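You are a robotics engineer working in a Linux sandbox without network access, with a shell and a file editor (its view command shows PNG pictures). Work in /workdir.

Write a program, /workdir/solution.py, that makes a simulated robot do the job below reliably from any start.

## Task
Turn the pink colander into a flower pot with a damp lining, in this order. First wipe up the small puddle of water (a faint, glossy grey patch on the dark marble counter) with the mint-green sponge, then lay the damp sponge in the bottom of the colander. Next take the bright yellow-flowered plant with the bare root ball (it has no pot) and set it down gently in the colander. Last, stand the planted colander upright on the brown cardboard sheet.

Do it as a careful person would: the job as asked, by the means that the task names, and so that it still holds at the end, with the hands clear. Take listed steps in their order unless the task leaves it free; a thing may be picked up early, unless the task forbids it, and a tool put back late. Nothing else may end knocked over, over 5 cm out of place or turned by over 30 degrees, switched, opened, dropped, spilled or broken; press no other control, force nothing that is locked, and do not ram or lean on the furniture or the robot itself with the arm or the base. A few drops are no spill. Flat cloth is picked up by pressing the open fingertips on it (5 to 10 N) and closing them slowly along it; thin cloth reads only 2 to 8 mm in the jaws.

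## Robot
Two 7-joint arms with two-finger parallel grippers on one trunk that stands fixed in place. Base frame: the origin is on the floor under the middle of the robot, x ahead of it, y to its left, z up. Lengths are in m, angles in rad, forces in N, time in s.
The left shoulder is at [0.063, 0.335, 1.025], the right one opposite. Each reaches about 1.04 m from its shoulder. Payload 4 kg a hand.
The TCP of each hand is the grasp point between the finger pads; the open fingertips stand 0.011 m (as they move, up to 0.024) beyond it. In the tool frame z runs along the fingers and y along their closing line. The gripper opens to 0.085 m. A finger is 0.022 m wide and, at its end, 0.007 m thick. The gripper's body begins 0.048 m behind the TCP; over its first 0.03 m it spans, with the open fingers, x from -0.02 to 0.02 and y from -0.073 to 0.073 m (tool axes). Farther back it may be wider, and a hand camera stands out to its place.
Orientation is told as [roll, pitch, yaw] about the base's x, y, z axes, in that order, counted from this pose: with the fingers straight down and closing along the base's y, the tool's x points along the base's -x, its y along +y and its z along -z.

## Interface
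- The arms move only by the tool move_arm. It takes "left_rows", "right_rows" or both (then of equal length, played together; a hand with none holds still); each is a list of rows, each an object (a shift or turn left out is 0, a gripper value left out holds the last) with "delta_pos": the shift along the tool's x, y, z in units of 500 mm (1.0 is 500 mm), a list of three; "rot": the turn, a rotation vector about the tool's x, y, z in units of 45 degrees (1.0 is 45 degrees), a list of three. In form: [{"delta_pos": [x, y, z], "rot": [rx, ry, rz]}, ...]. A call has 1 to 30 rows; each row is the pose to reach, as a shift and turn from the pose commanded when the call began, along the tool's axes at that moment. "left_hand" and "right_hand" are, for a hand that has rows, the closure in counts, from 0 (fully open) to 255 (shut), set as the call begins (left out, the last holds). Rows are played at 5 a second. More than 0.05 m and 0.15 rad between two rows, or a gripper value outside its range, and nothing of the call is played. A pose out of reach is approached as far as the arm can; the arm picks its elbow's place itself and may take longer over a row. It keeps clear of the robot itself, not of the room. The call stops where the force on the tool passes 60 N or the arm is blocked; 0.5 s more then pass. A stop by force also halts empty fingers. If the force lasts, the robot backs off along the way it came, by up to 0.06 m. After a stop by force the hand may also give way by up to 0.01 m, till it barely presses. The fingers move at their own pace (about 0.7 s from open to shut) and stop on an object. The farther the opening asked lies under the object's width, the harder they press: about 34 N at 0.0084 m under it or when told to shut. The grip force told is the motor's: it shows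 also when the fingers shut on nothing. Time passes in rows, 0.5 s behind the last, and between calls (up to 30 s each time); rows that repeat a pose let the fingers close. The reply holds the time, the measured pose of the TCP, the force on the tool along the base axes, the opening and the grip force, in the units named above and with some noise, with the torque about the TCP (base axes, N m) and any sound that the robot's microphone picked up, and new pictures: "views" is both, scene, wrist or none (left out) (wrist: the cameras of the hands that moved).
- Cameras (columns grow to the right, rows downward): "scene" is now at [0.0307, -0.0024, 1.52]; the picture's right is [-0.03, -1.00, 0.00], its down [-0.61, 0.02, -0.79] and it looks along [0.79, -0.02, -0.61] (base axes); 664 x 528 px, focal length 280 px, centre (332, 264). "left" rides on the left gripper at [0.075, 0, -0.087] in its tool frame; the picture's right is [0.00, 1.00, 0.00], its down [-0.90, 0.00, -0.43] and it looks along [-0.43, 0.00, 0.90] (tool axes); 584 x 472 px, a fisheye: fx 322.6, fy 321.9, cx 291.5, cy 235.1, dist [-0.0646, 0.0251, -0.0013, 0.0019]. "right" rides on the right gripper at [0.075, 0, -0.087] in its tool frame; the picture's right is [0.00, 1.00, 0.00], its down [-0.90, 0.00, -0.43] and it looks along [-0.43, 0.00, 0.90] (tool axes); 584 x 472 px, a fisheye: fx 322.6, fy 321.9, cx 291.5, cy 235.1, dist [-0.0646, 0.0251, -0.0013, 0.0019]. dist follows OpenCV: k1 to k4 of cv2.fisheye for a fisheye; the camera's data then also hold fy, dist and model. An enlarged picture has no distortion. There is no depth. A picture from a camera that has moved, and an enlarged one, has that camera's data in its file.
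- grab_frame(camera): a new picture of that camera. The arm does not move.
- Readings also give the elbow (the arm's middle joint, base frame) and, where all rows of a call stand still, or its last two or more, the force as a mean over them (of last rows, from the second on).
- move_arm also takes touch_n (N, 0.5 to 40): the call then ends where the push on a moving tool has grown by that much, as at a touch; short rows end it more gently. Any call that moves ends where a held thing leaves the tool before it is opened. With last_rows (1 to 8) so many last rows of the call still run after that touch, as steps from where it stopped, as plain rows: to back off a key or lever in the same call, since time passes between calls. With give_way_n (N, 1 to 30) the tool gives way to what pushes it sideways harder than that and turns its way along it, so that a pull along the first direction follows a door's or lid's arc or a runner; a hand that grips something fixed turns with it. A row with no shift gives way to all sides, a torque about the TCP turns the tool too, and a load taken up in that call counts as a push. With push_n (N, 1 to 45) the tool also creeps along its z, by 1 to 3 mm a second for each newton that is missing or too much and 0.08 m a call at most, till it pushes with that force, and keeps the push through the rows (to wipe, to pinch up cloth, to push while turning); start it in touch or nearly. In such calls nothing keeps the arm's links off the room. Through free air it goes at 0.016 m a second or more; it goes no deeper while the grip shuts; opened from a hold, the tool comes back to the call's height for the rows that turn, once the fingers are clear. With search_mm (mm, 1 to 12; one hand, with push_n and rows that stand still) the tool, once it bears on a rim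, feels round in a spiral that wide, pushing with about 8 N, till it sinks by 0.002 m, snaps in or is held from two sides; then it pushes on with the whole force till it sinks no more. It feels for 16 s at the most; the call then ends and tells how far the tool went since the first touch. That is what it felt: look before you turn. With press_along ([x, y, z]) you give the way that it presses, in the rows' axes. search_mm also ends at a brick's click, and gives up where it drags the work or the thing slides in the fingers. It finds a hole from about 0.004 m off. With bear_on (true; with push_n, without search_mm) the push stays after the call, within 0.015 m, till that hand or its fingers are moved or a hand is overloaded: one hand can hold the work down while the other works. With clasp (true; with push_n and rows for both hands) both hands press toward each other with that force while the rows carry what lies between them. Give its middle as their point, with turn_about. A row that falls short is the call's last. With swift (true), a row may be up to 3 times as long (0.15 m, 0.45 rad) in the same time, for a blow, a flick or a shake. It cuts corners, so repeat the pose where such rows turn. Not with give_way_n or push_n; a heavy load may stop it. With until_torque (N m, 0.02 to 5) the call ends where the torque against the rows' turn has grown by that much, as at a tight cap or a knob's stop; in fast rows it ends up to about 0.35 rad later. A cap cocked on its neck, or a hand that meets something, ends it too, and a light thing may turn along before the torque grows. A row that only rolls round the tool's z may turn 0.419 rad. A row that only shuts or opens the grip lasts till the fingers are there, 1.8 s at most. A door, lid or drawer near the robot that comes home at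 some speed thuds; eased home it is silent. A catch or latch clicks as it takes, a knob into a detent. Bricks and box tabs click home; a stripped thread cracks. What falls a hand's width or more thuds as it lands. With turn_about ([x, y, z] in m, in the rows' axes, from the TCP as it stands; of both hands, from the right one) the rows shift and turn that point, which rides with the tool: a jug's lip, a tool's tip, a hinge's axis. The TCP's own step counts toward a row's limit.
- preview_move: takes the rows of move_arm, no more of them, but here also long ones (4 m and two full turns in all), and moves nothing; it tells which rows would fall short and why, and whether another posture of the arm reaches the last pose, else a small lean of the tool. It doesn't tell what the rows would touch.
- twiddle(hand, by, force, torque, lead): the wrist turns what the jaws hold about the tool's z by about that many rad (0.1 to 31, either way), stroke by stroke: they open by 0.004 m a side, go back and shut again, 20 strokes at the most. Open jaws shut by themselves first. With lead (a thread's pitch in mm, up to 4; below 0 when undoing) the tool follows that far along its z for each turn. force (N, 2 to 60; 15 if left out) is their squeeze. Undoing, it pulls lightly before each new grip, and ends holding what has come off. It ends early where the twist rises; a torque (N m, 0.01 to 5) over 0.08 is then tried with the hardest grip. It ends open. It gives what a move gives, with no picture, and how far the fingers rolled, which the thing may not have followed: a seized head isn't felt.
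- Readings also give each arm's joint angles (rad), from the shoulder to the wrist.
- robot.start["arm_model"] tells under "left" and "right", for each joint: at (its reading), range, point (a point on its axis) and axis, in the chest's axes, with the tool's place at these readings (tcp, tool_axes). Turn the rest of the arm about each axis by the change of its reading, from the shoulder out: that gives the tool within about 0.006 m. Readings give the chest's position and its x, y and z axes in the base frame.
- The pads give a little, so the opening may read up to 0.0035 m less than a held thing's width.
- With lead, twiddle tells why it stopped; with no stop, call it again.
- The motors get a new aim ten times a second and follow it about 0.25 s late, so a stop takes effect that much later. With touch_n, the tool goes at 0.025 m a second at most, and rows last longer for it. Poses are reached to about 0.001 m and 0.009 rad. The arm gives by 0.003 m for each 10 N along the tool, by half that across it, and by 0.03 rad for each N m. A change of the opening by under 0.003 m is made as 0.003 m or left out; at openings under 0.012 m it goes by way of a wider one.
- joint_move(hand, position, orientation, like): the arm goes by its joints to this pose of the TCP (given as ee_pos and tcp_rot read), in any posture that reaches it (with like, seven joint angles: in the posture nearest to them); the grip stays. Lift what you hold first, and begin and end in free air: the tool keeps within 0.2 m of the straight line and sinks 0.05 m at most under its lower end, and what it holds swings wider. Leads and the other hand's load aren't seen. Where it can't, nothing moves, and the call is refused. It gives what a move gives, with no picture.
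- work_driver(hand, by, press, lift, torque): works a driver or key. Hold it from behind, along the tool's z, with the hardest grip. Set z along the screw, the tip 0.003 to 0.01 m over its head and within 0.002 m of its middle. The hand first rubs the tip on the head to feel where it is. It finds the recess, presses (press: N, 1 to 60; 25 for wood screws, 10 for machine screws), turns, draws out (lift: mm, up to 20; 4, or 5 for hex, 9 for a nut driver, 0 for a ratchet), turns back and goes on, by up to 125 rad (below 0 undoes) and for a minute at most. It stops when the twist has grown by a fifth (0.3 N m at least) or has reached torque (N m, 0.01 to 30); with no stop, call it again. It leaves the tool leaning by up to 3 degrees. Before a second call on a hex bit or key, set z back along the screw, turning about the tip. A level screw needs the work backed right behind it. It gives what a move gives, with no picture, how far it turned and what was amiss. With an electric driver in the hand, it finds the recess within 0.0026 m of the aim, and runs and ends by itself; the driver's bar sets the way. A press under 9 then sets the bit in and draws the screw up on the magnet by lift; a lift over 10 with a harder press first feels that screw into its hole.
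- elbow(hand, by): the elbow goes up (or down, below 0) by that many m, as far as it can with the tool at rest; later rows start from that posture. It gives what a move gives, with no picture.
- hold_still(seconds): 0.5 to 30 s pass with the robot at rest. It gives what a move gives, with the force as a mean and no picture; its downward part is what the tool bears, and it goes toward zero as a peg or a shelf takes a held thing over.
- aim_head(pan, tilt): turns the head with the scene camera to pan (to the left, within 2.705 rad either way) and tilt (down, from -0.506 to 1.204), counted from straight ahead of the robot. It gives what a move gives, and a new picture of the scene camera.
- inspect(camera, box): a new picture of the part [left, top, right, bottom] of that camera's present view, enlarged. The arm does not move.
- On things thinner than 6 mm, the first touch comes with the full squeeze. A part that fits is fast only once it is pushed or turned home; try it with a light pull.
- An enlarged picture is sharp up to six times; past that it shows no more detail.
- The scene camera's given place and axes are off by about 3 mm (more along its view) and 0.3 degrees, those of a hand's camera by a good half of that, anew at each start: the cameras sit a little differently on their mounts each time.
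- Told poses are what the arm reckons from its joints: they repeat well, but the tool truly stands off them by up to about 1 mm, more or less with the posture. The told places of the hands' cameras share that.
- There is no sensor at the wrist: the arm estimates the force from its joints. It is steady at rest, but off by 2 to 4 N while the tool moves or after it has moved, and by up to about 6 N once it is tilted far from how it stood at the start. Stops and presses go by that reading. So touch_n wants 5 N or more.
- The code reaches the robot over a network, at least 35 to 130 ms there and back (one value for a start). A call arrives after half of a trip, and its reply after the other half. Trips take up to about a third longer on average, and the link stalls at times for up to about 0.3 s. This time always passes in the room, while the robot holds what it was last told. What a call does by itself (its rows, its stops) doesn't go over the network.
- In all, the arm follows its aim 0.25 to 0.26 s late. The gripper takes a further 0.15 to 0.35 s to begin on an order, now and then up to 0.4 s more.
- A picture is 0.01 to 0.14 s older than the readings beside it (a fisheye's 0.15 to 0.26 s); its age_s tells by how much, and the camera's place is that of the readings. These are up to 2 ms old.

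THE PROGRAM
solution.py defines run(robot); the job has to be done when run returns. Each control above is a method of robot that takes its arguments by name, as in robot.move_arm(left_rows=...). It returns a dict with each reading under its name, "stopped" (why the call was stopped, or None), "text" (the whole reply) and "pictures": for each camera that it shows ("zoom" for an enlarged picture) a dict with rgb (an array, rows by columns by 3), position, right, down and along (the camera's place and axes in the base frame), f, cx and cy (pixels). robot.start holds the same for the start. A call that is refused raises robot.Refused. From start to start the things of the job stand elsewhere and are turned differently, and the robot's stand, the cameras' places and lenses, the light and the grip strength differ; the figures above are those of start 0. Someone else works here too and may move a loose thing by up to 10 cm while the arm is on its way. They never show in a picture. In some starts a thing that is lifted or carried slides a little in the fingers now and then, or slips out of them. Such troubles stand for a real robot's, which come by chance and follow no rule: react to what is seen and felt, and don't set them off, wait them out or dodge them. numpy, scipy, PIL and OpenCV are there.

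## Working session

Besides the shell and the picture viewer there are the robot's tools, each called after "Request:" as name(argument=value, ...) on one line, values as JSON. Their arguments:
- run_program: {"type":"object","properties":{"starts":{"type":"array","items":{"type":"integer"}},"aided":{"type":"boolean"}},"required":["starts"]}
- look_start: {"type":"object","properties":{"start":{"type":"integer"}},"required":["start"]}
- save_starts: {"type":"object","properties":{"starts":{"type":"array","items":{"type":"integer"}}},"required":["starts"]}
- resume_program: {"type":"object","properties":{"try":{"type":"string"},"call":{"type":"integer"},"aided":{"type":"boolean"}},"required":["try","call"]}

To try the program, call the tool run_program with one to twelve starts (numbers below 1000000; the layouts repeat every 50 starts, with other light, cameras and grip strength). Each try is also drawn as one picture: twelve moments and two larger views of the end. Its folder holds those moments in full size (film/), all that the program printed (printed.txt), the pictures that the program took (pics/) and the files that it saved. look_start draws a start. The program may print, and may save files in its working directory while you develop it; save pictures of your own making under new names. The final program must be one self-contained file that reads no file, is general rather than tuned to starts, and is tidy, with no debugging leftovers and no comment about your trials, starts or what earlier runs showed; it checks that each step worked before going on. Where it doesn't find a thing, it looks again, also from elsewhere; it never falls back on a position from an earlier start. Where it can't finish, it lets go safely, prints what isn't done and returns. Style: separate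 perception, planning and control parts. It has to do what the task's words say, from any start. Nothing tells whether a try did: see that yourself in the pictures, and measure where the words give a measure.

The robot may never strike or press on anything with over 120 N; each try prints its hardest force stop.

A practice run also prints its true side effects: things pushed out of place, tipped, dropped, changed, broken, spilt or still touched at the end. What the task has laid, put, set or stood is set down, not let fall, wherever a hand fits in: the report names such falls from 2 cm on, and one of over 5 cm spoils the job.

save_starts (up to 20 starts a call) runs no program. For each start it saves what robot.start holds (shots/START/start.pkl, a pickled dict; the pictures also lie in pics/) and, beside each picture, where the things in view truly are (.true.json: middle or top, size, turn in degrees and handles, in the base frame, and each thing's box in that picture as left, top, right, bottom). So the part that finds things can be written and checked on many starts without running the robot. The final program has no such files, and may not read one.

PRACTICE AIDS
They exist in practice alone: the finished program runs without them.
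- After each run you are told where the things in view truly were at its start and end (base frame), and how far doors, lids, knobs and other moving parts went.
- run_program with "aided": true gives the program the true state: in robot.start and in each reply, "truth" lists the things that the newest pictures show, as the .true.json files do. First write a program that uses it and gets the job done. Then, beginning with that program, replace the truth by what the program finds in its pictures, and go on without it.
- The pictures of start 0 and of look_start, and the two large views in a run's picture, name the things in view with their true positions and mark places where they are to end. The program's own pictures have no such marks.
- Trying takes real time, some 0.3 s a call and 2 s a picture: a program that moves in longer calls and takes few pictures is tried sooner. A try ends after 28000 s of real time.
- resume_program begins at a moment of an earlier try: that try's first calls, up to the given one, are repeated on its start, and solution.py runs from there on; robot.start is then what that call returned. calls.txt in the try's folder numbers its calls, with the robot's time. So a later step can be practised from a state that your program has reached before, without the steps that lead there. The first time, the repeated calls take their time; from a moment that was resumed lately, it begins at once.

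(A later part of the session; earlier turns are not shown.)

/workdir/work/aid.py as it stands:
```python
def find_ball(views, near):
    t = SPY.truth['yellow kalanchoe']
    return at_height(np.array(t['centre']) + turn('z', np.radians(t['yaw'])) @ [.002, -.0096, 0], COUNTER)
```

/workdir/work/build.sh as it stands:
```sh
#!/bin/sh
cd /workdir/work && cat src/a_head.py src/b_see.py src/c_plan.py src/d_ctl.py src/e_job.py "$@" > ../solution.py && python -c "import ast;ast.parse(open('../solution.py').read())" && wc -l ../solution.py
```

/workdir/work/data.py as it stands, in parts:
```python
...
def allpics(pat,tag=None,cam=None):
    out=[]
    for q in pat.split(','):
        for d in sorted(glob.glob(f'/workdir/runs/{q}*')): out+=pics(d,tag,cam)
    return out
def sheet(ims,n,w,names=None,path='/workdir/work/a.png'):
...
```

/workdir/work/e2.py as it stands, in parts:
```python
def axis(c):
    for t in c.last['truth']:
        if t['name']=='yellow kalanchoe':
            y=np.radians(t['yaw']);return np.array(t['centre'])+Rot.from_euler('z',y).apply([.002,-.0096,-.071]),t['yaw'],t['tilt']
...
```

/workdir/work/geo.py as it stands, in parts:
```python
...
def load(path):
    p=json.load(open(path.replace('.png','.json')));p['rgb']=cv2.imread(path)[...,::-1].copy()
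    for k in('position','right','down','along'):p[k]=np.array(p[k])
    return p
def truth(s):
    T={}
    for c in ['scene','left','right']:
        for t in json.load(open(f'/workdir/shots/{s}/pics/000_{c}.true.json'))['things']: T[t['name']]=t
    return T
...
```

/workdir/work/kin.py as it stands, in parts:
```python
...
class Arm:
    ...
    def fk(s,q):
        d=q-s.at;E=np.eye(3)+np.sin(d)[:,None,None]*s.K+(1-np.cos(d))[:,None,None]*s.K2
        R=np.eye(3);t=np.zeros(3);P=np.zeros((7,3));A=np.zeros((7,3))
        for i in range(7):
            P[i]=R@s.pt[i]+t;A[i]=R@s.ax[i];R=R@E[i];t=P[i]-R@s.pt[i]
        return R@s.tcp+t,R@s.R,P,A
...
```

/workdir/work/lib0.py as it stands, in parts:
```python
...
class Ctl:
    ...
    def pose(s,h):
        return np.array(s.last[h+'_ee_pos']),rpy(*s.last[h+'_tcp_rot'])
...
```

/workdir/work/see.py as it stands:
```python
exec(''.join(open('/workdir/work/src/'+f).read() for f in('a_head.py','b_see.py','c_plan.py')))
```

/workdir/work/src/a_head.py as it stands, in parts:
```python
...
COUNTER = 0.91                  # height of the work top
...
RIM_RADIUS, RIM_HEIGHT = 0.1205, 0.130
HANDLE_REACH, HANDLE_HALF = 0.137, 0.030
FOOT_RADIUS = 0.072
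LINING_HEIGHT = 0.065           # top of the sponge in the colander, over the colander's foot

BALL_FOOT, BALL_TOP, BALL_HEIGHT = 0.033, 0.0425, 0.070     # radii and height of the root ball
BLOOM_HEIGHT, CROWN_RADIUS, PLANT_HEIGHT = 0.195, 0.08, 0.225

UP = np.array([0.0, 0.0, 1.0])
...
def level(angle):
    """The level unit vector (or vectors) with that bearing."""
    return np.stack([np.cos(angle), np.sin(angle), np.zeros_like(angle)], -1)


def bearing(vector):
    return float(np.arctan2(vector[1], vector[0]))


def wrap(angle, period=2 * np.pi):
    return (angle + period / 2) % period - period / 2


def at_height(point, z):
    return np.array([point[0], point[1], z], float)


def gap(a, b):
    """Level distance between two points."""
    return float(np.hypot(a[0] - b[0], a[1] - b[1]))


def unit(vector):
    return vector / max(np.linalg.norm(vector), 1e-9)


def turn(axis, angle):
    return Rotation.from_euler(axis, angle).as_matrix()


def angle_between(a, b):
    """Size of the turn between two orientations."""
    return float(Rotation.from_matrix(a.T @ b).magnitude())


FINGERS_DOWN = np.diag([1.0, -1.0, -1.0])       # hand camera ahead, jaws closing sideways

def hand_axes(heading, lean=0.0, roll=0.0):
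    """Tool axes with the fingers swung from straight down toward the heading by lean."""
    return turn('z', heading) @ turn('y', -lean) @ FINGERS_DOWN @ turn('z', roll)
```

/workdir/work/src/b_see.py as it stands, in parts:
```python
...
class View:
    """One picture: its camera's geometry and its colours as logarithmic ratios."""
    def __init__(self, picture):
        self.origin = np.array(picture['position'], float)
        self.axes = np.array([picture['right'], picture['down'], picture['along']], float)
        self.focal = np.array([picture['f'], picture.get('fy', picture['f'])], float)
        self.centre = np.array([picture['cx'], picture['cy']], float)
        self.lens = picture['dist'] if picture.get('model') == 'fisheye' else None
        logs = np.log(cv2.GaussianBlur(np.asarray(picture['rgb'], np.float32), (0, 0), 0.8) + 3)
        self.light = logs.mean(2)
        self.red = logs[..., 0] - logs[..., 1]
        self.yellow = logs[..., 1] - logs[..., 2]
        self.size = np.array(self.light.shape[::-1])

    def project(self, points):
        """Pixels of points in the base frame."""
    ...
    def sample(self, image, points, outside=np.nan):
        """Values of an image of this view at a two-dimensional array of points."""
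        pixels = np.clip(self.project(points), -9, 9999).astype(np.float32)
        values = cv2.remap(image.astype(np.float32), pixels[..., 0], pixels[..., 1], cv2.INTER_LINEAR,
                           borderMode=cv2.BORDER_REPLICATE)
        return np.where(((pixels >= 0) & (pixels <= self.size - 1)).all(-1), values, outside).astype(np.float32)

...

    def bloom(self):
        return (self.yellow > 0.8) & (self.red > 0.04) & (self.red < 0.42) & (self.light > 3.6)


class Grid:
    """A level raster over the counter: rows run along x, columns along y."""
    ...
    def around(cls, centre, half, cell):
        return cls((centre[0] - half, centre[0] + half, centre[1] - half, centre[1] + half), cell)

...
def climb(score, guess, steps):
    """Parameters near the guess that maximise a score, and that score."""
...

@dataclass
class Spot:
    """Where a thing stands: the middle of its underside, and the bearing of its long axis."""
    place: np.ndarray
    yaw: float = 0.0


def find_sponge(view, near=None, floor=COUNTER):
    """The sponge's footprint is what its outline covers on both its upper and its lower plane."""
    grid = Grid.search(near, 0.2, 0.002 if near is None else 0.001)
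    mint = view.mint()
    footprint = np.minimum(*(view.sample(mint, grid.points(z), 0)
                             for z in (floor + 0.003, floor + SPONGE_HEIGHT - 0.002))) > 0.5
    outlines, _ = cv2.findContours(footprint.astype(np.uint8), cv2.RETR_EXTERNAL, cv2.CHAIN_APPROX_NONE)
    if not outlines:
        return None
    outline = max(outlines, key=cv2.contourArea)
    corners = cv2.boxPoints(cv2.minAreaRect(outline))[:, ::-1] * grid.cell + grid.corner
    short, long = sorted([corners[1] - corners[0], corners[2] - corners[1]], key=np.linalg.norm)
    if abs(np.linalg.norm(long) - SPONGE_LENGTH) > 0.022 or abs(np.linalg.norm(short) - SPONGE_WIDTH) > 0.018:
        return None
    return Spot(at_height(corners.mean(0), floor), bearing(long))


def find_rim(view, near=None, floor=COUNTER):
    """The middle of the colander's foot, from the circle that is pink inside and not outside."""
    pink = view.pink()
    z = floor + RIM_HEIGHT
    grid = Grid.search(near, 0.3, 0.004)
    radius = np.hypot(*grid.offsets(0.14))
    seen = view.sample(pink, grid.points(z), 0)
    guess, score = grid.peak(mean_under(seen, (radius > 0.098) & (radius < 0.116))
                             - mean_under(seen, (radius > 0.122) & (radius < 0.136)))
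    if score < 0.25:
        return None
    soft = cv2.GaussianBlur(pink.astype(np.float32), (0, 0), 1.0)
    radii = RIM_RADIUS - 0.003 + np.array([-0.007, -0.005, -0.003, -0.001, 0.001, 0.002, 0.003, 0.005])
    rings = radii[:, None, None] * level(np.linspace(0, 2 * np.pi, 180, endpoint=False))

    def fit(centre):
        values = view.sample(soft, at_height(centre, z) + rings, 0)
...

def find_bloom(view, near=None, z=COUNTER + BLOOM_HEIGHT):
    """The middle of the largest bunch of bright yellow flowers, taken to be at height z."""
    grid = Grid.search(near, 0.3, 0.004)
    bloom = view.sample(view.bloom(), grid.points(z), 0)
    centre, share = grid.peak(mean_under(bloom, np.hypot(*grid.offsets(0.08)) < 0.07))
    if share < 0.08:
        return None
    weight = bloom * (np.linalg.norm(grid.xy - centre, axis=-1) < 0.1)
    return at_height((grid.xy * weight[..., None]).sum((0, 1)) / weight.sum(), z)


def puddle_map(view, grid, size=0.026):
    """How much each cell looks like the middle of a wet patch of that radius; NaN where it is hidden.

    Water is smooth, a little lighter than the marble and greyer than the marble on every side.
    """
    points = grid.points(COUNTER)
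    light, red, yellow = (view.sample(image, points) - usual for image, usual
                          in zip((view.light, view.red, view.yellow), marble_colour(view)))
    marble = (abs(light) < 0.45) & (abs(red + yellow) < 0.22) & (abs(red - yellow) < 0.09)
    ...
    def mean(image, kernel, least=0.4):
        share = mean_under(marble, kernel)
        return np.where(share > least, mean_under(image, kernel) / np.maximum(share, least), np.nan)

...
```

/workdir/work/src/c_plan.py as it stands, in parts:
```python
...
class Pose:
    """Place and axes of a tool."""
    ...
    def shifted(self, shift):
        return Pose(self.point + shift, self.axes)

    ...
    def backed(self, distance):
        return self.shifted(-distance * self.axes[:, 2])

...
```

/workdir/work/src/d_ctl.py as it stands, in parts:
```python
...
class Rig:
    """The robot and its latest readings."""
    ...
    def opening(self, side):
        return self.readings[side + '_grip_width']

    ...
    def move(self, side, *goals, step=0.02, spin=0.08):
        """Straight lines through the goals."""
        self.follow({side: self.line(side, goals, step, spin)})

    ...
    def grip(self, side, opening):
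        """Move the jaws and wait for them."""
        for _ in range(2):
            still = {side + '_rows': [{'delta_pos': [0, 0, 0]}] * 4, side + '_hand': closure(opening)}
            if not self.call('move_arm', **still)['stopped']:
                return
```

```bash
cd /workdir/work; grep -n "def axis" -A6 lib0.py; cat kin.py | head -40; python - <<'E'
import pickle,numpy as np
S=pickle.load(open('/workdir/shots/0/start.pkl','rb'))
for h in ('left','right'):
    m=S['arm_model'][h]
    for j in m['joints']: print(j)
    print({k:v for k,v in m.items() if k!='joints'})
E
cat > x1.py <<'E'
def _ax():
    t = SPY.truth['yellow kalanchoe']
    return at_height(np.array(t['centre']) + turn('z', np.radians(t['yaw'])) @ OFF, COUNTER), t['yaw'], t['tilt'], np.array(t['centre'])
OFF=[.002,-.0096,0]
def _run(robot):
    rig=Rig(robot);s='right'
    home=_ax()[0]
    rig.move(s,rig.pose(s).backed(.0))
    for k in range(13):
        H0,H1=np.radians(28),np.radians(58)
        p=_ax()[0]
        g=Pose(p+.040*UP,hand_axes(H0,np.radians(75)))
        rig.move(s,g.backed(.06),g,step=.012)
        rig.grip(s,.069);w=rig.opening(s)
        h=rig.pose(s);c=_ax()
        lat=(c[3]-h.point)@level(H0+np.pi/2)
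        g=Pose(home+.040*UP,hand_axes(H1,np.radians(75)))
        rig.move(s,h.shifted(.012*UP),g.shifted(.012*UP),g,step=.008)
        rig.grip(s,.085)
        a,y,t,c0=_ax();fw=(a-g.point)@level(H1)
        o=f'lat {(np.degrees(H0)-c[1])%360:.0f} {lat*1000:.1f} w{w} | r{(np.degrees(H1)-y)%360:.0f} fw{fw*1000:.0f}:'
        for e in (19,22,25,28):
            rig.move(s,Pose(g.point,hand_axes(H1,np.radians(90-e))),spin=.02)
            a2,y2,t,c=_ax();o+=f' {e}:{(c-c0)@level(H1)*1000:.0f}/t{t}'
        print(o)
        rig.move(s,g,spin=.03)
        rig.move(s,g.backed(.07),step=.015)
        if _ax()[2]>10:break
E
./build.sh dev.py aid.py x1.py; grep -n "" ../runs/021_start6/calls.txt | sed -n 42,50p | cut -c1-80
```

```text
import numpy as np
from scipy.spatial.transform import Rotation as Rot
class Arm:
    def __init__(s,start,h):
        m=start['arm_model'][h];c=np.array(start['chest position'])
        s.at=np.array(m['at']);s.lim=np.array(m['range']);s.pt=np.array(m['point'])+c
        s.ax=np.array(m['axis']);s.ax/=np.linalg.norm(s.ax,axis=1)[:,None]
        s.tcp=np.array(m['tcp'])+c;s.R=Rot.from_matrix(np.array(m['tool_axes']).T).as_matrix()
        s.K=np.array([[[0,-a[2],a[1]],[a[2],0,-a[0]],[-a[1],a[0],0]] for a in s.ax]);s.K2=s.K@s.K
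    def fk(s,q):
        d=q-s.at;E=np.eye(3)+np.sin(d)[:,None,None]*s.K+(1-np.cos(d))[:,None,None]*s.K2
        R=np.eye(3);t=np.zeros(3);P=np.zeros((7,3));A=np.zeros((7,3))
        for i in range(7):
            P[i]=R@s.pt[i]+t;A[i]=R@s.ax[i];R=R@E[i];t=P[i]-R@s.pt[i]
        return R@s.tcp+t,R@s.R,P,A
    def ik(s,p,R,q,it=60,margin=.03):
        q=np.array(q,float)
        for _ in range(it):
            x,Q,P,A=s.fk(q);e=np.r_[p-x,.3*Rot.from_matrix(R@Q.T).as_rotvec()]
            if np.linalg.norm(e)<5e-4:return q,True
            J=np.vstack([np.cross(A,x-P).T,.3*A.T])
            free=np.ones(7)
            for k in range(3):
                Jf=J*free;dq=Jf.T@np.linalg.solve(Jf@Jf.T+1e-4*np.eye(6),e);dq*=min(1,.3/max(abs(dq).max(),1e-9))
                bad=((q+dq<s.lim[:,0]+margin)|(q+dq>s.lim[:,1]-margin))&(free>0)
                if not bad.any():break
                free[bad]=0
            q=np.clip(q+dq,s.lim[:,0]+margin,s.lim[:,1]-margin)
        return q,False
def posture(a,p,R,seeds=16):
    rng=np.random.default_rng(0);out=[]
    for k in range(seeds):
        q=np.array([rng.uniform(0,1.5),rng.uniform(0,1),rng.uniform(-.5,.8),rng.uniform(1,2.2),rng.uniform(-1.5,1.5),rng.uniform(-1.5,1.5),rng.uniform(-1,1)])
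        q,ok=a.ik(p,R,q,margin=.15)
        if ok: out.append((a.fk(q)[2][3][2]-.02*abs(q[6])-.02*abs(q[4]),q))
    return max(out,key=lambda t:t[0])[1] if out else None
1071 ../solution.py
42:42 67.4 s move_arm
43:43 67.5 s grab_frame
44:44 73.6 s move_arm
45:45 73.7 s grab_frame
46:46 74.9 s move_arm
47:47 75.0 s grab_frame
48:48 77.8 s move_arm
49:49 79.8 s move_arm
50:50 80.0 s grab_frameTraceback (most recent call last):
  File "<stdin>", line 5, in <module>
KeyError: 'joints'
```

Request:
resume_program(try="021_start6", call=47, aided=true)

```text
start 6: the program ran to its end; ended at 361 s after 131 calls; force stops 0; side effects: none; picture: runs/022_start6/film.png
truly, at the start (base frame, m): mint sponge middle [0.55, -0.37, 0.922]; colander middle [0.534, -0.009, 0.976], turned 72.0 degrees; yellow kalanchoe middle [0.491, 0.309, 1.023], turned 142.0 degrees; spray card top [0.887, 0.015, 0.913], turned 94.0 degrees
truly, at the end (base frame, m): mint sponge middle [0.532, -0.009, 0.963]; colander middle [0.534, -0.009, 0.976], turned 72.0 degrees; yellow kalanchoe middle [0.504, 0.308, 1.023], turned -160.0 degrees; spray card top [0.887, 0.015, 0.913], turned 94.0 degrees; nursery pot middle [0.564, 0.585, 0.958], turned 90.0 degrees; nursery pot middle [0.686, 0.585, 0.958], turned 90.0 degrees; red holiday cactus middle [0.737, 0.587, 1.028], turned 90.0 degrees; nursery pot middle [0.564, 0.696, 0.958], turned 90.0 degrees; cream kalanchoe middle [0.551, 0.698, 1.032], turned 90.0 degrees
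lat 245 -4.5 w0.0794 | r245 fw-0: 19:0/t0 22:0/t0 25:4/t2 28:8/t4
lat 215 -10.6 w0.0806 | r215 fw1: 19:0/t0 22:0/t0 25:0/t0 28:4/t2
lat 188 -13.0 w0.0802 | r188 fw2: 19:0/t0 22:0/t0 25:1/t0 28:2/t0
lat 162 -12.8 w0.0806 | r163 fw3: 19:0/t0 22:0/t0 25:4/t2 28:6/t3
lat 137 -9.3 w0.0802 | r137 fw3: 19:1/t0 22:2/t1 25:5/t1 28:10/t4
lat 108 -3.4 w0.0806 | r109 fw5: 19:3/t1 22:8/t4 25:11/t6 28:16/t8
lat 78 4.8 w0.0806 | r79 fw6: 19:0/t0 22:4/t1 25:5/t1 28:6/t0
lat 46 11.2 w0.0802 | r46 fw6: 19:2/t0 22:7/t2 25:11/t3 28:13/t4
lat 3 16.6 w0.0806 | r4 fw8: 19:0/t0 22:0/t0 25:1/t0 28:1/t0
lat 320 12.7 w0.0802 | r320 fw10: 19:0/t0 22:0/t0 25:0/t0 28:1/t0
lat 285 5.6 w0.0802 | r285 fw5: 19:0/t0 22:2/t1 25:6/t3 28:9/t5
lat 254 -2.3 w0.0802 | r254 fw2: 19:0/t0 22:0/t0 25:4/t2 28:8/t4
lat 218 -10.8 w0.0806 | r218 fw-1: 19:0/t0 22:0/t0 25:2/t1 28:4/t1
END min[0.532, -0.009, 0.963] tNone col[0.534, -0.009, 0.976] t0 yel[0.504, 0.308, 1.023] t0
```

```bash
cd /workdir/work; python - <<'E'
import pickle,numpy as np,sys
from kin import *
np.set_printoptions(precision=3,suppress=True,linewidth=150)
S=pickle.load(open('/workdir/shots/0/start.pkl','rb'))
for h in ('left','right'):
    A=Arm(S,h);x,R,P,Ax=A.fk(np.zeros(7));print(h,x,R.round(2).tolist());print(np.hstack([P,Ax,A.lim]))
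E
```

```text
left [0.06  0.328 2.07 ] [[-1.0, 0.0, -0.0], [-0.0, -1.0, -0.0], [-0.0, -0.0, 1.0]]
[[ 0.06   0.33   0.896  0.     0.    -1.    -3.054  3.054]
 [ 0.06   0.335  1.025 -0.     1.     0.    -2.199  2.199]
 [ 0.06   0.342  1.235 -0.    -0.     1.    -3.054  3.054]
 [ 0.06   0.335  1.446 -0.     1.    -0.     0.035  2.531]
 [ 0.06   0.329  1.654  0.     0.     1.    -3.054  3.054]
 [ 0.06   0.329  1.76  -0.     1.    -0.    -2.042  2.042]
 [ 0.06   0.328  1.927 -0.    -0.     1.    -3.054  3.054]]
right [ 0.06  -0.329  2.07 ] [[-1.0, 0.0, 0.0], [-0.0, -1.0, -0.0], [0.0, -0.0, 1.0]]
[[ 0.06  -0.33   0.896  0.     0.     1.    -3.054  3.054]
 [ 0.06  -0.336  1.025 -0.     1.     0.    -2.199  2.199]
 [ 0.06  -0.342  1.235  0.    -0.    -1.    -3.054  3.054]
 [ 0.06  -0.336  1.446 -0.     1.    -0.     0.035  2.531]
 [ 0.06  -0.329  1.654  0.    -0.    -1.    -3.054  3.054]
 [ 0.06  -0.329  1.76  -0.     1.    -0.    -2.042  2.042]
 [ 0.06  -0.329  1.928 -0.     0.    -1.    -3.054  3.054]]
```

```bash
cd /workdir/work; sed -i 's/\[.002, -.0096, 0\]/[0, -.015, 0]/' aid.py; cat > t1.py <<'E'
from data import *
from see import *
ims=[];names=[]
for s in (1,2,3,5,6,7):
    P=allpics(f'021_start{s}','pot.take_plant')
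    for p in [P[0],P[2],P[3]]:
        v=View(p);t=p['truth']['yellow kalanchoe'];f=at_height(np.array(t['centre'])+turn('z',np.radians(t['yaw']))@[0,-.015,0],.91)
        c=v.project(f+.04*UP);r=abs(v.project(f+.04*UP+.075*v.axes[0])-c)[0]
        im=cv2.getRectSubPix(p['rgb'],(int(2*r),int(2*r)),tuple(c));im=(255*(im/255.)**.55).astype(np.uint8)
        ims.append(cv2.resize(im,(260,260)));names.append(f'{s} {p["cam"]}')
sheet(ims,6,260,names)
E
python t1.py
```

```text
(no output)
```

View /workdir/work/a.png

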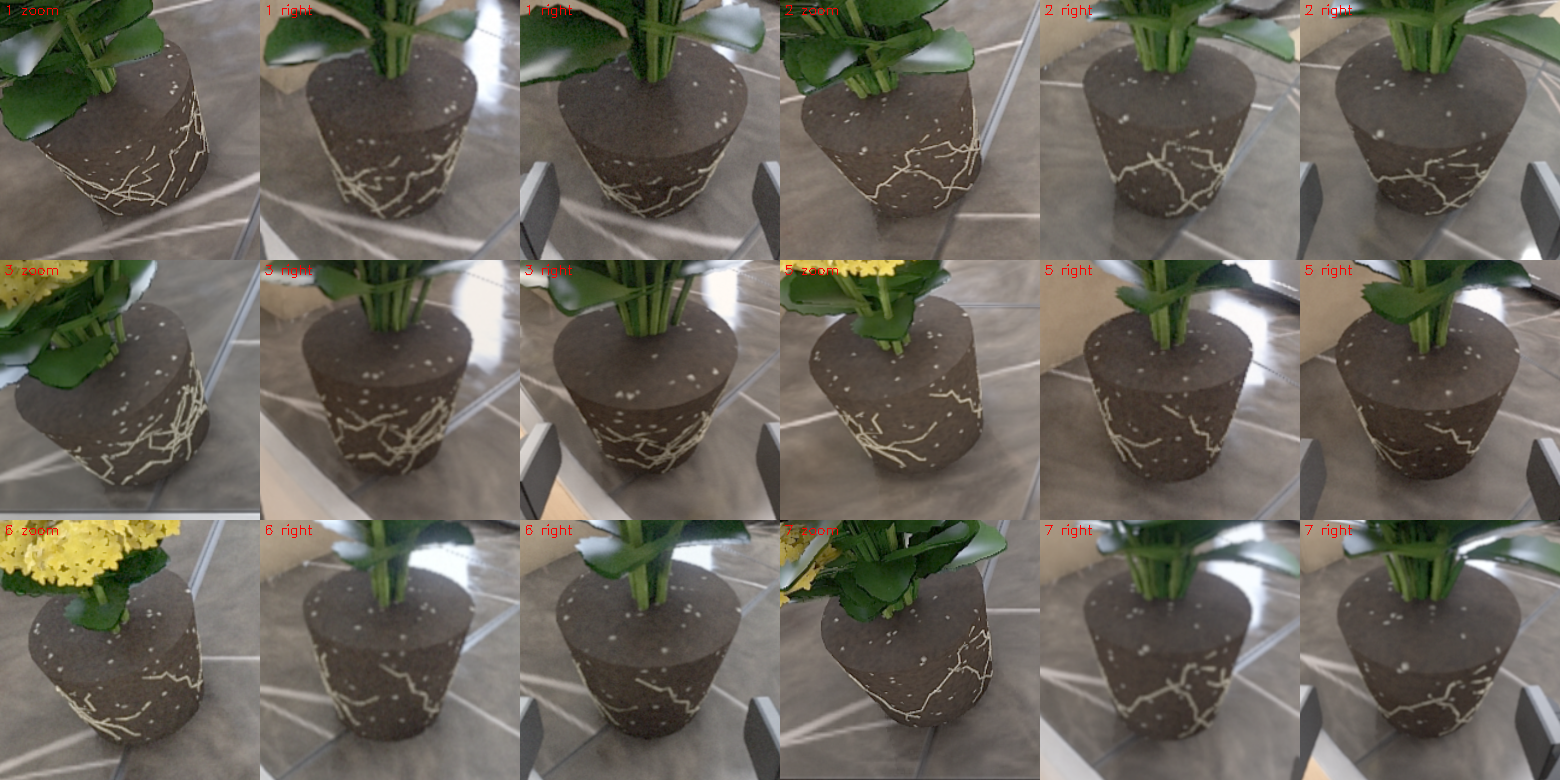

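```bash
cd /workdir/work; cp -r src src_old; cat > src/c_plan.py <<'E'

# ------------------------------------------------------------------ planning: the arms

SHOULDER = {'left': np.array([0.06, 0.33, 1.025]), 'right': np.array([0.06, -0.33, 1.025])}
JOINT_SIGNS = {'left': np.array([-1, 1, 1, 1, 1, 1, 1]), 'right': np.array([1, 1, -1, 1, -1, 1, -1])}
OUTWARD = {'left': 1, 'right': -1}
UPPER_ARM, FOREARM, HAND = 0.421, 0.314, 0.31
HALF_TURN = np.diag([-1.0, -1.0, 1.0])
JAW_SPAN = 0.085

# Balls that fill the gripper, its camera and the wrist: x, y, z in the tool frame, and radius.
HAND_SHAPE = np.array([
    [0, 0.048, 0.0, 0.013], [0, -0.048, 0.0, 0.013], [0, 0.054, -0.055, 0.022], [0, -0.054, -0.055, 0.022],
    [0, 0, -0.085, 0.042], [0, 0, -0.135, 0.048], [0, 0, -0.19, 0.047], [0, 0, -0.25, 0.05], [0, 0, -HAND, 0.056],
    [0.079, 0, -0.095, 0.02], [0.055, 0.03, -0.147, 0.02], [0.055, -0.03, -0.147, 0.02], [-0.04, 0, -0.098, 0.014]])

# Obstacles are upright posts: x, y, radius and top. These wide ones are the counter and the room
# that is left to whatever stands on it to either side of the work.
COUNTER_POST = (0.6, 0.0, 9.0, COUNTER)
SURROUNDINGS = [COUNTER_POST, (0.6, 9.52, 9.0, COUNTER + 0.27), (0.6, -9.64, 9.0, COUNTER + 0.27),
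                (0.6, 9.82, 9.0, COUNTER + 0.45), (0.6, -9.82, 9.0, COUNTER + 0.45)]


def limbs(side, angles):
    """Elbow, wrist and tool pose of a posture: seven joint angles, all counted the same way round."""
    upper = turn('ZYZ', angles[:3])
    fore = upper @ turn('y', angles[3])
    axes = fore @ turn('ZYZ', angles[4:]) @ HALF_TURN
    elbow = SHOULDER[side] + UPPER_ARM * upper[:, 2]
    wrist = elbow + FOREARM * fore[:, 2]
    return elbow, wrist, Pose(wrist + HAND * axes[:, 2], axes)


def ball_joint(axes, near):
    """The three angles of the shoulder or the wrist, with the first within a quarter turn of near."""
    first = near + wrap(bearing(axes[:, 2]) - near, np.pi)
    rest = turn('z', -first) @ axes
    return [first, np.arctan2(rest[0, 2], rest[2, 2]), np.arctan2(rest[1, 0], rest[1, 1])]


def posture(side, pose):
    """The posture for a pose that keeps the elbow high and the wrist least wound up."""
    reach = pose.backed(HAND).point - SHOULDER[side]
    span, along = np.clip(np.linalg.norm(reach), 0.15, UPPER_ARM + FOREARM - 1e-4), unit(reach)
    ahead = (span ** 2 + UPPER_ARM ** 2 - FOREARM ** 2) / (2 * span)
    above = unit(UP - along[2] * along)
    options = []
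    for swivel in (0.0, 0.35, -0.35):
        aside = np.cos(swivel) * above + np.sin(swivel) * np.cross(along, above)
        upper = unit(ahead * along + np.sqrt(UPPER_ARM ** 2 - ahead ** 2) * aside)
        fore = unit(span * along - UPPER_ARM * upper)
        hinge = unit(np.cross(upper, fore))
        frame, bend = np.column_stack([np.cross(hinge, upper), hinge, upper]), np.arccos(upper @ fore)
        wrist = ball_joint((frame @ turn('y', bend)).T @ pose.axes @ HALF_TURN, 0.0)
        options.append((abs(swivel) + abs(wrist[0]), np.array([*ball_joint(frame, bearing(along)), bend, *wrist])))
    return best_of(options)


def twist(side, pose):
    """How far the wrist is wound from its middle in that pose."""
    return abs(posture(side, pose)[[4, 6]].sum())


def reach_margin(side, *poses):
    """How far the worst of these poses is from the ends of the arm's joints, roughly in metres."""
    margins = []
    for pose in poses:
        span = np.linalg.norm(pose.backed(HAND).point - SHOULDER[side])
        angles = posture(side, pose)
        margins += [0.725 - span, span - 0.275, 0.15 * (1.98 - abs(angles[5])), 0.1 * (2.6 - abs(angles[6]))]
    return min(margins)


def distances(side, postures, posts):
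    """For each post, the least distance of the hand and the forearm from it in these postures."""
    balls = []
    for angles in postures:
        elbow, wrist, tool = limbs(side, angles)
        balls.append(np.column_stack([tool.point + HAND_SHAPE[:, :3] @ tool.axes.T, HAND_SHAPE[:, 3]]))
        balls.append([[*(wrist + share * (elbow - wrist)), 0.06] for share in (0.3, 0.65, 1.0)])
    balls, posts = np.vstack(balls)[:, None], np.reshape(posts, (-1, 4))
    beside = np.linalg.norm(balls[..., :2] - posts[:, :2], axis=-1) - posts[:, 2]
    over = balls[..., 2] - posts[:, 3]
    outside = np.hypot(np.maximum(beside, 0), np.maximum(over, 0)) + np.minimum(np.maximum(beside, over), 0)
    return (outside - balls[..., 3]).min(0)


def clearance(side, posts, *poses):
    return float(distances(side, [posture(side, pose) for pose in poses], posts).min(initial=1.0))


def colander_posts(colander):
    x, y, floor = colander.place
    top = floor + RIM_HEIGHT + 0.002
    if colander.yaw is None:
        return [(x, y, HANDLE_REACH + 0.008, top)]
    grips = [colander.place + (HANDLE_REACH - 0.014) * level(colander.yaw + half + off)
             for half in (0, np.pi) for off in (-0.2, 0, 0.2)]
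    return [(x, y, RIM_RADIUS, top)] + [(grip[0], grip[1], 0.022, top) for grip in grips]


def plant_posts(plant):
    crown = plant.ball + 0.13 * plant.axis
    return [(*plant.ball[:2], BALL_TOP, plant.ball[2] + BALL_TOP), (*crown[:2], CROWN_RADIUS, crown[2] + 0.07)]


def outstretched(side, direction, radius, z, lean):
    """The hand in front of its shoulder in that direction, leaning the same way."""
    return Pose(at_height(SHOULDER[side] + radius * level(direction), z), hand_axes(direction, lean))


def parked(side):
    return outstretched(side, OUTWARD[side] * np.radians(66), 0.39, 1.28, 0.4)


def plan_route(side, start, goal, posts):
    """Postures that lead from the start posture to the goal's, rising where the direct way is too tight."""
    end = posture(side, goal)
    posts = SURROUNDINGS + posts
    wanted = np.minimum(0.05, distances(side, [start, end], posts) - 0.004)
    shoulder, tuck = np.array([0, -1.0, 0, 0, 0, 0, 0]), np.array([0, -1.0, 0, 0.6, 0, 0, 0])
    detours = [[]] + [[(share, size * way) for share in shares] for size in (0.15, 0.3, 0.5, 0.75)
                      for way in (shoulder, tuck) for shares in ([0.5], [0.1], [0.9], [0.1, 0.9], [0.0, 1.0])]
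    routes = []
    for detour in detours:
        stops = [start] + [start + share * (end - start) + lift for share, lift in detour] + [end]
        legs = list(zip(stops, stops[1:]))
        passed = [angles for a, b in legs for angles in np.linspace(a, b, 2 + int(abs(b - a).max() / 0.1))]
        lack = np.maximum(wanted - distances(side, passed, posts), 0).sum()
        lack += max(max(stop[3] for stop in stops) - 2.45, 0)
        routes.append((lack + 0.001 * sum(abs(b - a).max() + 1 for a, b in legs), legs))
        if not detour and lack == 0:
            break
    return [stop for a, b in best_of(routes) for stop in straight_legs(side, a, b)]


def straight_legs(side, start, end):
    """Halve a turn of the joints until the tool hardly strays from the straight line on any leg."""
    first, middle, last = (limbs(side, angles)[2].point for angles in (start, (start + end) / 2, end))
    if np.linalg.norm(middle - (first + last) / 2) < 0.12 and middle[2] > min(first[2], last[2]) - 0.03:
        return [end]
    return straight_legs(side, start, (start + end) / 2) + straight_legs(side, (start + end) / 2, end)


def best_of(options):
    """The option of least cost among pairs of cost and option, or None."""
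    return min(options, key=lambda entry: entry[0])[1] if options else None


# ------------------------------------------------------------------ planning: the steps

SPONGE_GRIP = 0.024             # height of the TCP over the underside of the held sponge
STROKE = 0.055                  # half the length of a wiping stroke

BALL_GRIP = 0.008               # of the TCP over the middle of the held root ball
BALL_SHORT = 0.003              # and short of its axis
PICK_LEAN = np.radians(70)      # any steeper, and the hand camera meets the crown
RELEASE_LEAN = np.radians(57)   # any flatter, and the gripper meets the rim
RELEASE_AHEAD = 0.019           # the plant rights itself toward the hand as the hand leaves
RELEASE_HEIGHT = 0.1095         # any higher, and the wide top of the ball sticks in the open jaws
CARRY_HEIGHT = COUNTER + 0.205

WALL_GRIP, WALL_RADIUS, WALL_LEAN = 0.098, 0.103, np.radians(23)


def plan_sponge_grasp(sponge, posts):
    """Arm and pose that take the sponge across its width from above."""
    options = []
    for side in SHOULDER:
        for heading in (sponge.yaw, sponge.yaw + np.pi):
            for lean in (0.0, 0.3, -0.3):
                pose = Pose(sponge.place + SPONGE_GRIP * UP, hand_axes(heading, lean))
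                room = clearance(side, posts, pose, pose.backed(0.05), pose.backed(0.1))
                if reach_margin(side, pose, pose.backed(0.15)) > 0 and room > -0.01:
                    cost = 0.02 * twist(side, pose) + 0.1 * gap(pose.point, SHOULDER[side]) + 0.2 * abs(lean)
                    options.append((cost - 5 * min(room, 0.02), (side, pose)))
    return best_of(options)


def plan_stroke(side, puddle, posts):
    """The two ends of a stroke of the sponge's long side across the puddle, at the counter's height."""
    options = []
    for heading in np.radians(np.arange(-180, 180, 15)):
        middle = Pose(puddle + SPONGE_GRIP * UP, hand_axes(heading))
        for half in (STROKE, 0.6 * STROKE):
            ends = [middle.shifted(sign * half * middle.axes[:, 1]) for sign in (-1, 1)]
            room = clearance(side, posts, *ends, middle, *(end.backed(0.06) for end in ends))
            if reach_margin(side, *ends, *(end.backed(0.06) for end in ends)) > 0 and room > 0:
                options.append((0.01 * twist(side, middle) - min(room, 0.05) - half, ends))
    return best_of(options)


def release_pose(colander, heading):
    """Where the hand lets the plant go: its ball on the lining, the gripper just clear of the rim."""
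    return Pose(colander.place + RELEASE_AHEAD * level(heading) + RELEASE_HEIGHT * UP, hand_axes(heading, RELEASE_LEAN))


def plan_release_heading(side, colander, lining_yaw=None):
    """The heading for setting the plant in: along the sponge, so that the ball's edge lands on it."""
    options = []
    for heading in np.radians(np.arange(-110, 111, 3)):
        pose = release_pose(colander, heading)
        margin = reach_margin(side, pose, pose.raised_to(CARRY_HEIGHT), pose.backed(0.12))
        if margin > 0:
            cost = -min(margin, 0.05) + 0.02 * abs(heading + OUTWARD[side] * np.radians(55))
            if colander.yaw is not None:
                cost += 0.03 * max(0.5 - abs(wrap(heading - colander.yaw, np.pi)), 0)
            if lining_yaw is not None:
                cost += 0.3 * abs(wrap(heading - lining_yaw, np.pi))
            options.append((cost, heading))
    return best_of(options)


def ball_pose(plant, heading):
    """The jaws round the root ball, from the side that would have that heading were the plant upright."""
    tilt = tilt_to(plant.axis)
    return Pose(plant.ball + tilt @ (BALL_GRIP * UP - BALL_SHORT * level(heading)), tilt @ hand_axes(heading, PICK_LEAN))


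def plan_plant_grasp(plant, posts):
    """Arm and heading for taking the root ball: from the open side if it stands, from above if it lies."""
    options = []
    standing = plant.tilt < UPRIGHT
    for side in SHOULDER:
        for heading in np.radians(np.arange(10, 101, 3) if standing else np.arange(-180, 180, 5)):
            pose = ball_pose(plant, heading)
            way = [pose, pose.backed(0.06), pose.backed(0.12)]
            margin = reach_margin(side, *way, pose.raised_to(CARRY_HEIGHT if standing else COUNTER + 0.15))
            room = clearance(side, posts, *way)
            if margin > 0 and room > 0.003:
                awkward = abs(heading - np.radians(45)) if standing else 6 * abs(pose.axes[2, 1]) + pose.axes[2, 2]
                cost = 0.03 * awkward - min(margin, 0.04) - 2 * min(room, 0.06)
                options.append((cost + 0.1 * (side == 'left'), (side, heading)))
    return best_of(options)


def wall_pose(place, heading, roll):
    """The jaws astride the colander's wall, the fingers pointing down along it toward the heading."""
    return Pose(place - WALL_RADIUS * level(heading) + WALL_GRIP * UP, hand_axes(heading, WALL_LEAN, roll))


def plan_set_down(side, goal, roll):
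    """The pose that stands the held colander as near the goal as the arm reaches, and how far short it is."""
    heading = bearing(goal - SHOULDER[side])
    for short in np.arange(0, 0.3, 0.003):
        pose = wall_pose(goal - short * level(heading), heading, roll)
        if reach_margin(side, pose, pose.shifted(0.018 * UP)) > 0:
            break
    return pose, short


def plan_colander_grasp(colander, goal):
    """Arm, heading and roll for pinching the wall between the handles."""
    options = []
    for side in SHOULDER:
        facing = bearing(colander.place - SHOULDER[side])
        for roll in (np.pi / 2, -np.pi / 2):
            _, short = plan_set_down(side, goal, roll)
            for heading in facing + np.radians(np.arange(-75, 76, 3)):
                pose = wall_pose(colander.place, heading, roll)
                margin = reach_margin(side, pose, pose.backed(0.12))
                free = abs(wrap(heading - colander.yaw, np.pi))
                if margin > 0 and free > np.radians(38):
                    cost = (3 * short - min(margin, 0.04) - 0.05 * min(free, np.radians(55))
                            + 0.02 * abs(heading - bearing(goal - SHOULDER[side]))
                            + 0.01 * twist(side, pose) + 0.1 * gap(goal, SHOULDER[side]))
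                    options.append((cost, (side, heading, roll)))
    return best_of(options)
E
python - <<'E'
p='src/a_head.py';s=open(p).read()
s=s.replace('''FINGERS_DOWN = np.diag''','''def tilt_to(axis):
    """The shortest turn that takes the vertical to that axis."""
    return Rotation.from_rotvec(unit(np.cross(UP, axis)) * np.arccos(np.clip(axis[2], -1, 1))).as_matrix()


FINGERS_DOWN = np.diag''')
s=s.rstrip('\n')+'''


@dataclass
class Pose:
    """Place and axes of a tool."""
    point: np.ndarray
    axes: np.ndarray

    def shifted(self, shift):
        return Pose(self.point + shift, self.axes)

    def raised_to(self, z):
        return Pose(at_height(self.point, z), self.axes)

    def backed(self, distance):
        return self.shifted(-distance * self.axes[:, 2])

    def toward(self, other, share):
        whole = Rotation.from_matrix(self.axes.T @ other.axes).as_rotvec()
        return Pose(self.point + share * (other.point - self.point),
                    self.axes @ Rotation.from_rotvec(share * whole).as_matrix())


@dataclass
class Spot:
    """Where a thing stands: the middle of its underside, and the bearing of its long axis if known."""
    place: np.ndarray
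    yaw: float = None


@dataclass
class Plant:
    """The middle of the root ball, and the direction from there to the flowers."""
    ball: np.ndarray
    axis: np.ndarray

    @property
    def tilt(self):
        return float(np.arccos(np.clip(self.axis[2], -1, 1)))

'''
s=s.replace("BLOOM_HEIGHT, CROWN_RADIUS, PLANT_HEIGHT = 0.195, 0.08, 0.225\n","""BLOOM_REACH, CROWN_RADIUS = 0.16, 0.08      # from the ball's middle to the flowers; round the leaves
LYING_TILT, LYING_HEIGHT = np.radians(81), 0.039            # of a fallen plant and of its ball's middle
UPRIGHT = np.radians(14)        # a plant that leans less than this stands
""").replace("LINING_HEIGHT = 0.065           # top of the sponge in the colander, over the colander's foot","LINING_HEIGHT = 0.041           # underside of the sponge in the colander, over the colander's foot\nPOTTED_HEIGHT = 0.094           # and the middle of the root ball on that sponge")
open(p,'w').write(s)
p='src/b_see.py';s=open(p).read()
a=s.index('@dataclass\nclass Spot');b=s.index('def find_sponge')
s=s[:a]+s[b:]
s=s.replace("z=COUNTER + BLOOM_HEIGHT","z=COUNTER + BALL_HEIGHT / 2 + BLOOM_REACH")
open(p,'w').write(s)
E
cat > t2.py <<'E'
from see import *
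import time,pickle
from kin import Arm
S=pickle.load(open('/workdir/shots/0/start.pkl','rb'))
rng=np.random.default_rng(0)
for side in SHOULDER:
    A=Arm(S,side);E=[]
    for k in range(50):
        q=rng.uniform(-1.5,1.5,7);q[3]=abs(q[3])+.3
        x,R,_,_=A.fk(q);p=limbs(side,q*JOINT_SIGNS[side])[2]
        p2=limbs(side,posture(side,p))[2]
        E.append([np.linalg.norm(x-p.point),angle_between(R,p.axes),np.linalg.norm(p2.point-p.point),angle_between(p2.axes,p.axes)])
    print(np.max(E,0).round(4),(posture(side,parked(side))*JOINT_SIGNS[side]).round(2))
t=time.time();g=ball_pose(Plant(np.array([.5,.35,.945]),UP),.8).backed(.12)
posts=colander_posts(Spot(np.array([.5,-.05,.91])))+plant_posts(Plant(np.array([.5,.35,.945]),UP))
print(np.round(plan_route('right',posture('right',parked('right')),g,posts),2),time.time()-t)
t=time.time();print(plan_plant_grasp(Plant(np.array([.5,.35,.945]),UP),posts[:1]),time.time()-t)
E
python t2.py
```

```text
[0.0165 0.0002 0.     0.    ] [-1.15 -0.05  0.    1.23  0.    1.56  0.  ]
[0.0161 0.0003 0.     0.    ] [-1.15 -0.05  0.    1.23 -0.    1.56  0.  ]
[[-0.1  -0.12 -0.    1.77  0.26  0.54 -0.14]
 [ 0.95 -0.19 -0.    2.32  0.52 -0.48 -0.29]
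 [ 1.19  0.63 -0.    1.94  0.57 -0.71 -0.32]] 0.07295441627502441
('right', np.float64(0.8028514559173916)) 0.15061616897583008
```

```bash
cd /workdir/work; python - <<'E'
p='src/b_see.py';s=open(p).read()
s=s.replace('''        self.size = np.array(self.light.shape[::-1])
''','''        self.shade = cv2.morphologyEx(self.light, cv2.MORPH_OPEN, np.ones((5, 5)))      # without roots and veins
        self.size = np.array(self.light.shape[::-1])
''')
s=s.replace('''    def bloom(self):''','''    def leaf(self):
        return (self.red < -0.15) & (self.yellow > 0.3)

    def bloom(self):''')
s=s.replace('''def puddle_map(''','''def ball_contrast(view, plant, shifts):
    """For each shift of the plant: how well its ball's outline parts dark soil from something lighter."""
    circle = level(np.linspace(0, 2 * np.pi, 32, endpoint=False)) @ tilt_to(plant.axis).T
    half = BALL_HEIGHT / 2 * plant.axis
    corners = plant.ball + np.vstack([BALL_FOOT * circle - half, BALL_TOP * circle + half])
    order = cv2.convexHull(view.project(corners).astype(np.float32), returnPoints=False)[:, 0]
    hull = corners[np.append(order, order[0])]
    run = np.append(0, np.cumsum(np.linalg.norm(np.diff(hull, axis=0), axis=1)))
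    edge = np.column_stack([np.interp(np.linspace(0, run[-1], 72, endpoint=False), run, c) for c in hull.T])
    outward = np.cross(np.roll(edge, -1, 0) - np.roll(edge, 1, 0), edge - view.origin)
    outward *= np.sign((outward * (edge - plant.ball)).sum()) / np.linalg.norm(outward, axis=1, keepdims=True)
    points = edge + np.reshape(shifts, (-1, 1, 3))
    bare = ~view.leaf()
    steps = [np.nan_to_num(view.sample(view.shade, points + width * outward) - view.sample(view.shade, points - width * outward))
             * view.sample(bare, points - width * outward, 0) for width in (0.0012, 0.0025, 0.005)]
    return np.clip(np.array(steps) / 0.35, -0.5, 1).mean((0, 2))


def fit_ball(views, guess, half):
    """The plant shifted by up to half on the level so that its ball fits the views best, and how well."""
    def fit(plant, shifts):
        return np.mean([ball_contrast(view, plant, shifts) for view in views], 0)

    shifts = Grid.around((0, 0), half, 0.004).points(0.0).reshape(-1, 3)
    rough = Plant(guess.ball + shifts[np.argmax(fit(guess, shifts))], guess.axis)
    shift, score = climb(lambda xy: fit(rough, at_height(xy, 0.0))[0], np.zeros(2), [0.003, 0.003])
    return Plant(rough.ball + at_height(shift, 0.0), guess.axis), score


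def puddle_map(''')
open(p,'w').write(s)
E
cat > t1.py <<'E'
from data import *
from see import *
import time
for d in ('020_start1','020_start5','021_start1','021_start2','021_start3','021_start5','021_start6','021_start7'):
    P=allpics(d,'pot.take_plant');o=d
    for p in [P[0],P[1],P[2],P[3]]:
        v=View(p);t=p['truth']['yellow kalanchoe'];f=at_height(np.array(t['centre'])+turn('z',np.radians(t['yaw']))@[0,-.015,0],.945)
        t0=time.time();pl,sc=fit_ball([v],Plant(f+[.012,-.017,0],UP),.04);e=turn('z',-np.pi/4)@(pl.ball-f)*1000
        o+=f' | {e[0]:5.1f} {e[1]:5.1f} {sc:.2f}'
    print(o,round(time.time()-t0,2))
E
python t1.py
```

```text
020_start1 |   1.9   0.6 0.59 | -16.7  -5.3 0.28 |   1.7  -1.3 0.62 |   0.5  -2.7 0.57 0.08
020_start5 |   4.4   0.2 0.69 |   1.6   1.9 0.39 |  -0.8   1.7 0.79 |   0.5   0.1 0.73 0.09
021_start1 |   1.9   0.5 0.59 | -16.0  -1.1 0.32 |   0.4  -0.9 0.66 |  -0.0  -2.0 0.60 0.09
021_start2 |   1.9   3.4 0.59 |   4.9   0.2 0.45 |   3.5   0.1 0.79 |   2.8   0.3 0.72 0.09
021_start3 |  -4.5   4.5 0.69 |  -0.2  -0.9 0.53 |   4.6   1.1 0.76 |   0.8   2.1 0.68 0.07
021_start5 |   4.1  -0.2 0.70 |  -0.4   1.1 0.46 |  -0.4   1.6 0.82 |   0.8   1.2 0.81 0.1
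021_start6 |  -4.0   3.0 0.72 |  -0.1   1.7 0.48 |   0.5   0.6 0.82 |   1.1   0.7 0.74 0.1
021_start7 |   2.8  -6.8 0.71 |   4.0   1.7 0.52 |   2.2   1.4 0.80 |   1.8   1.1 0.84 0.1
```

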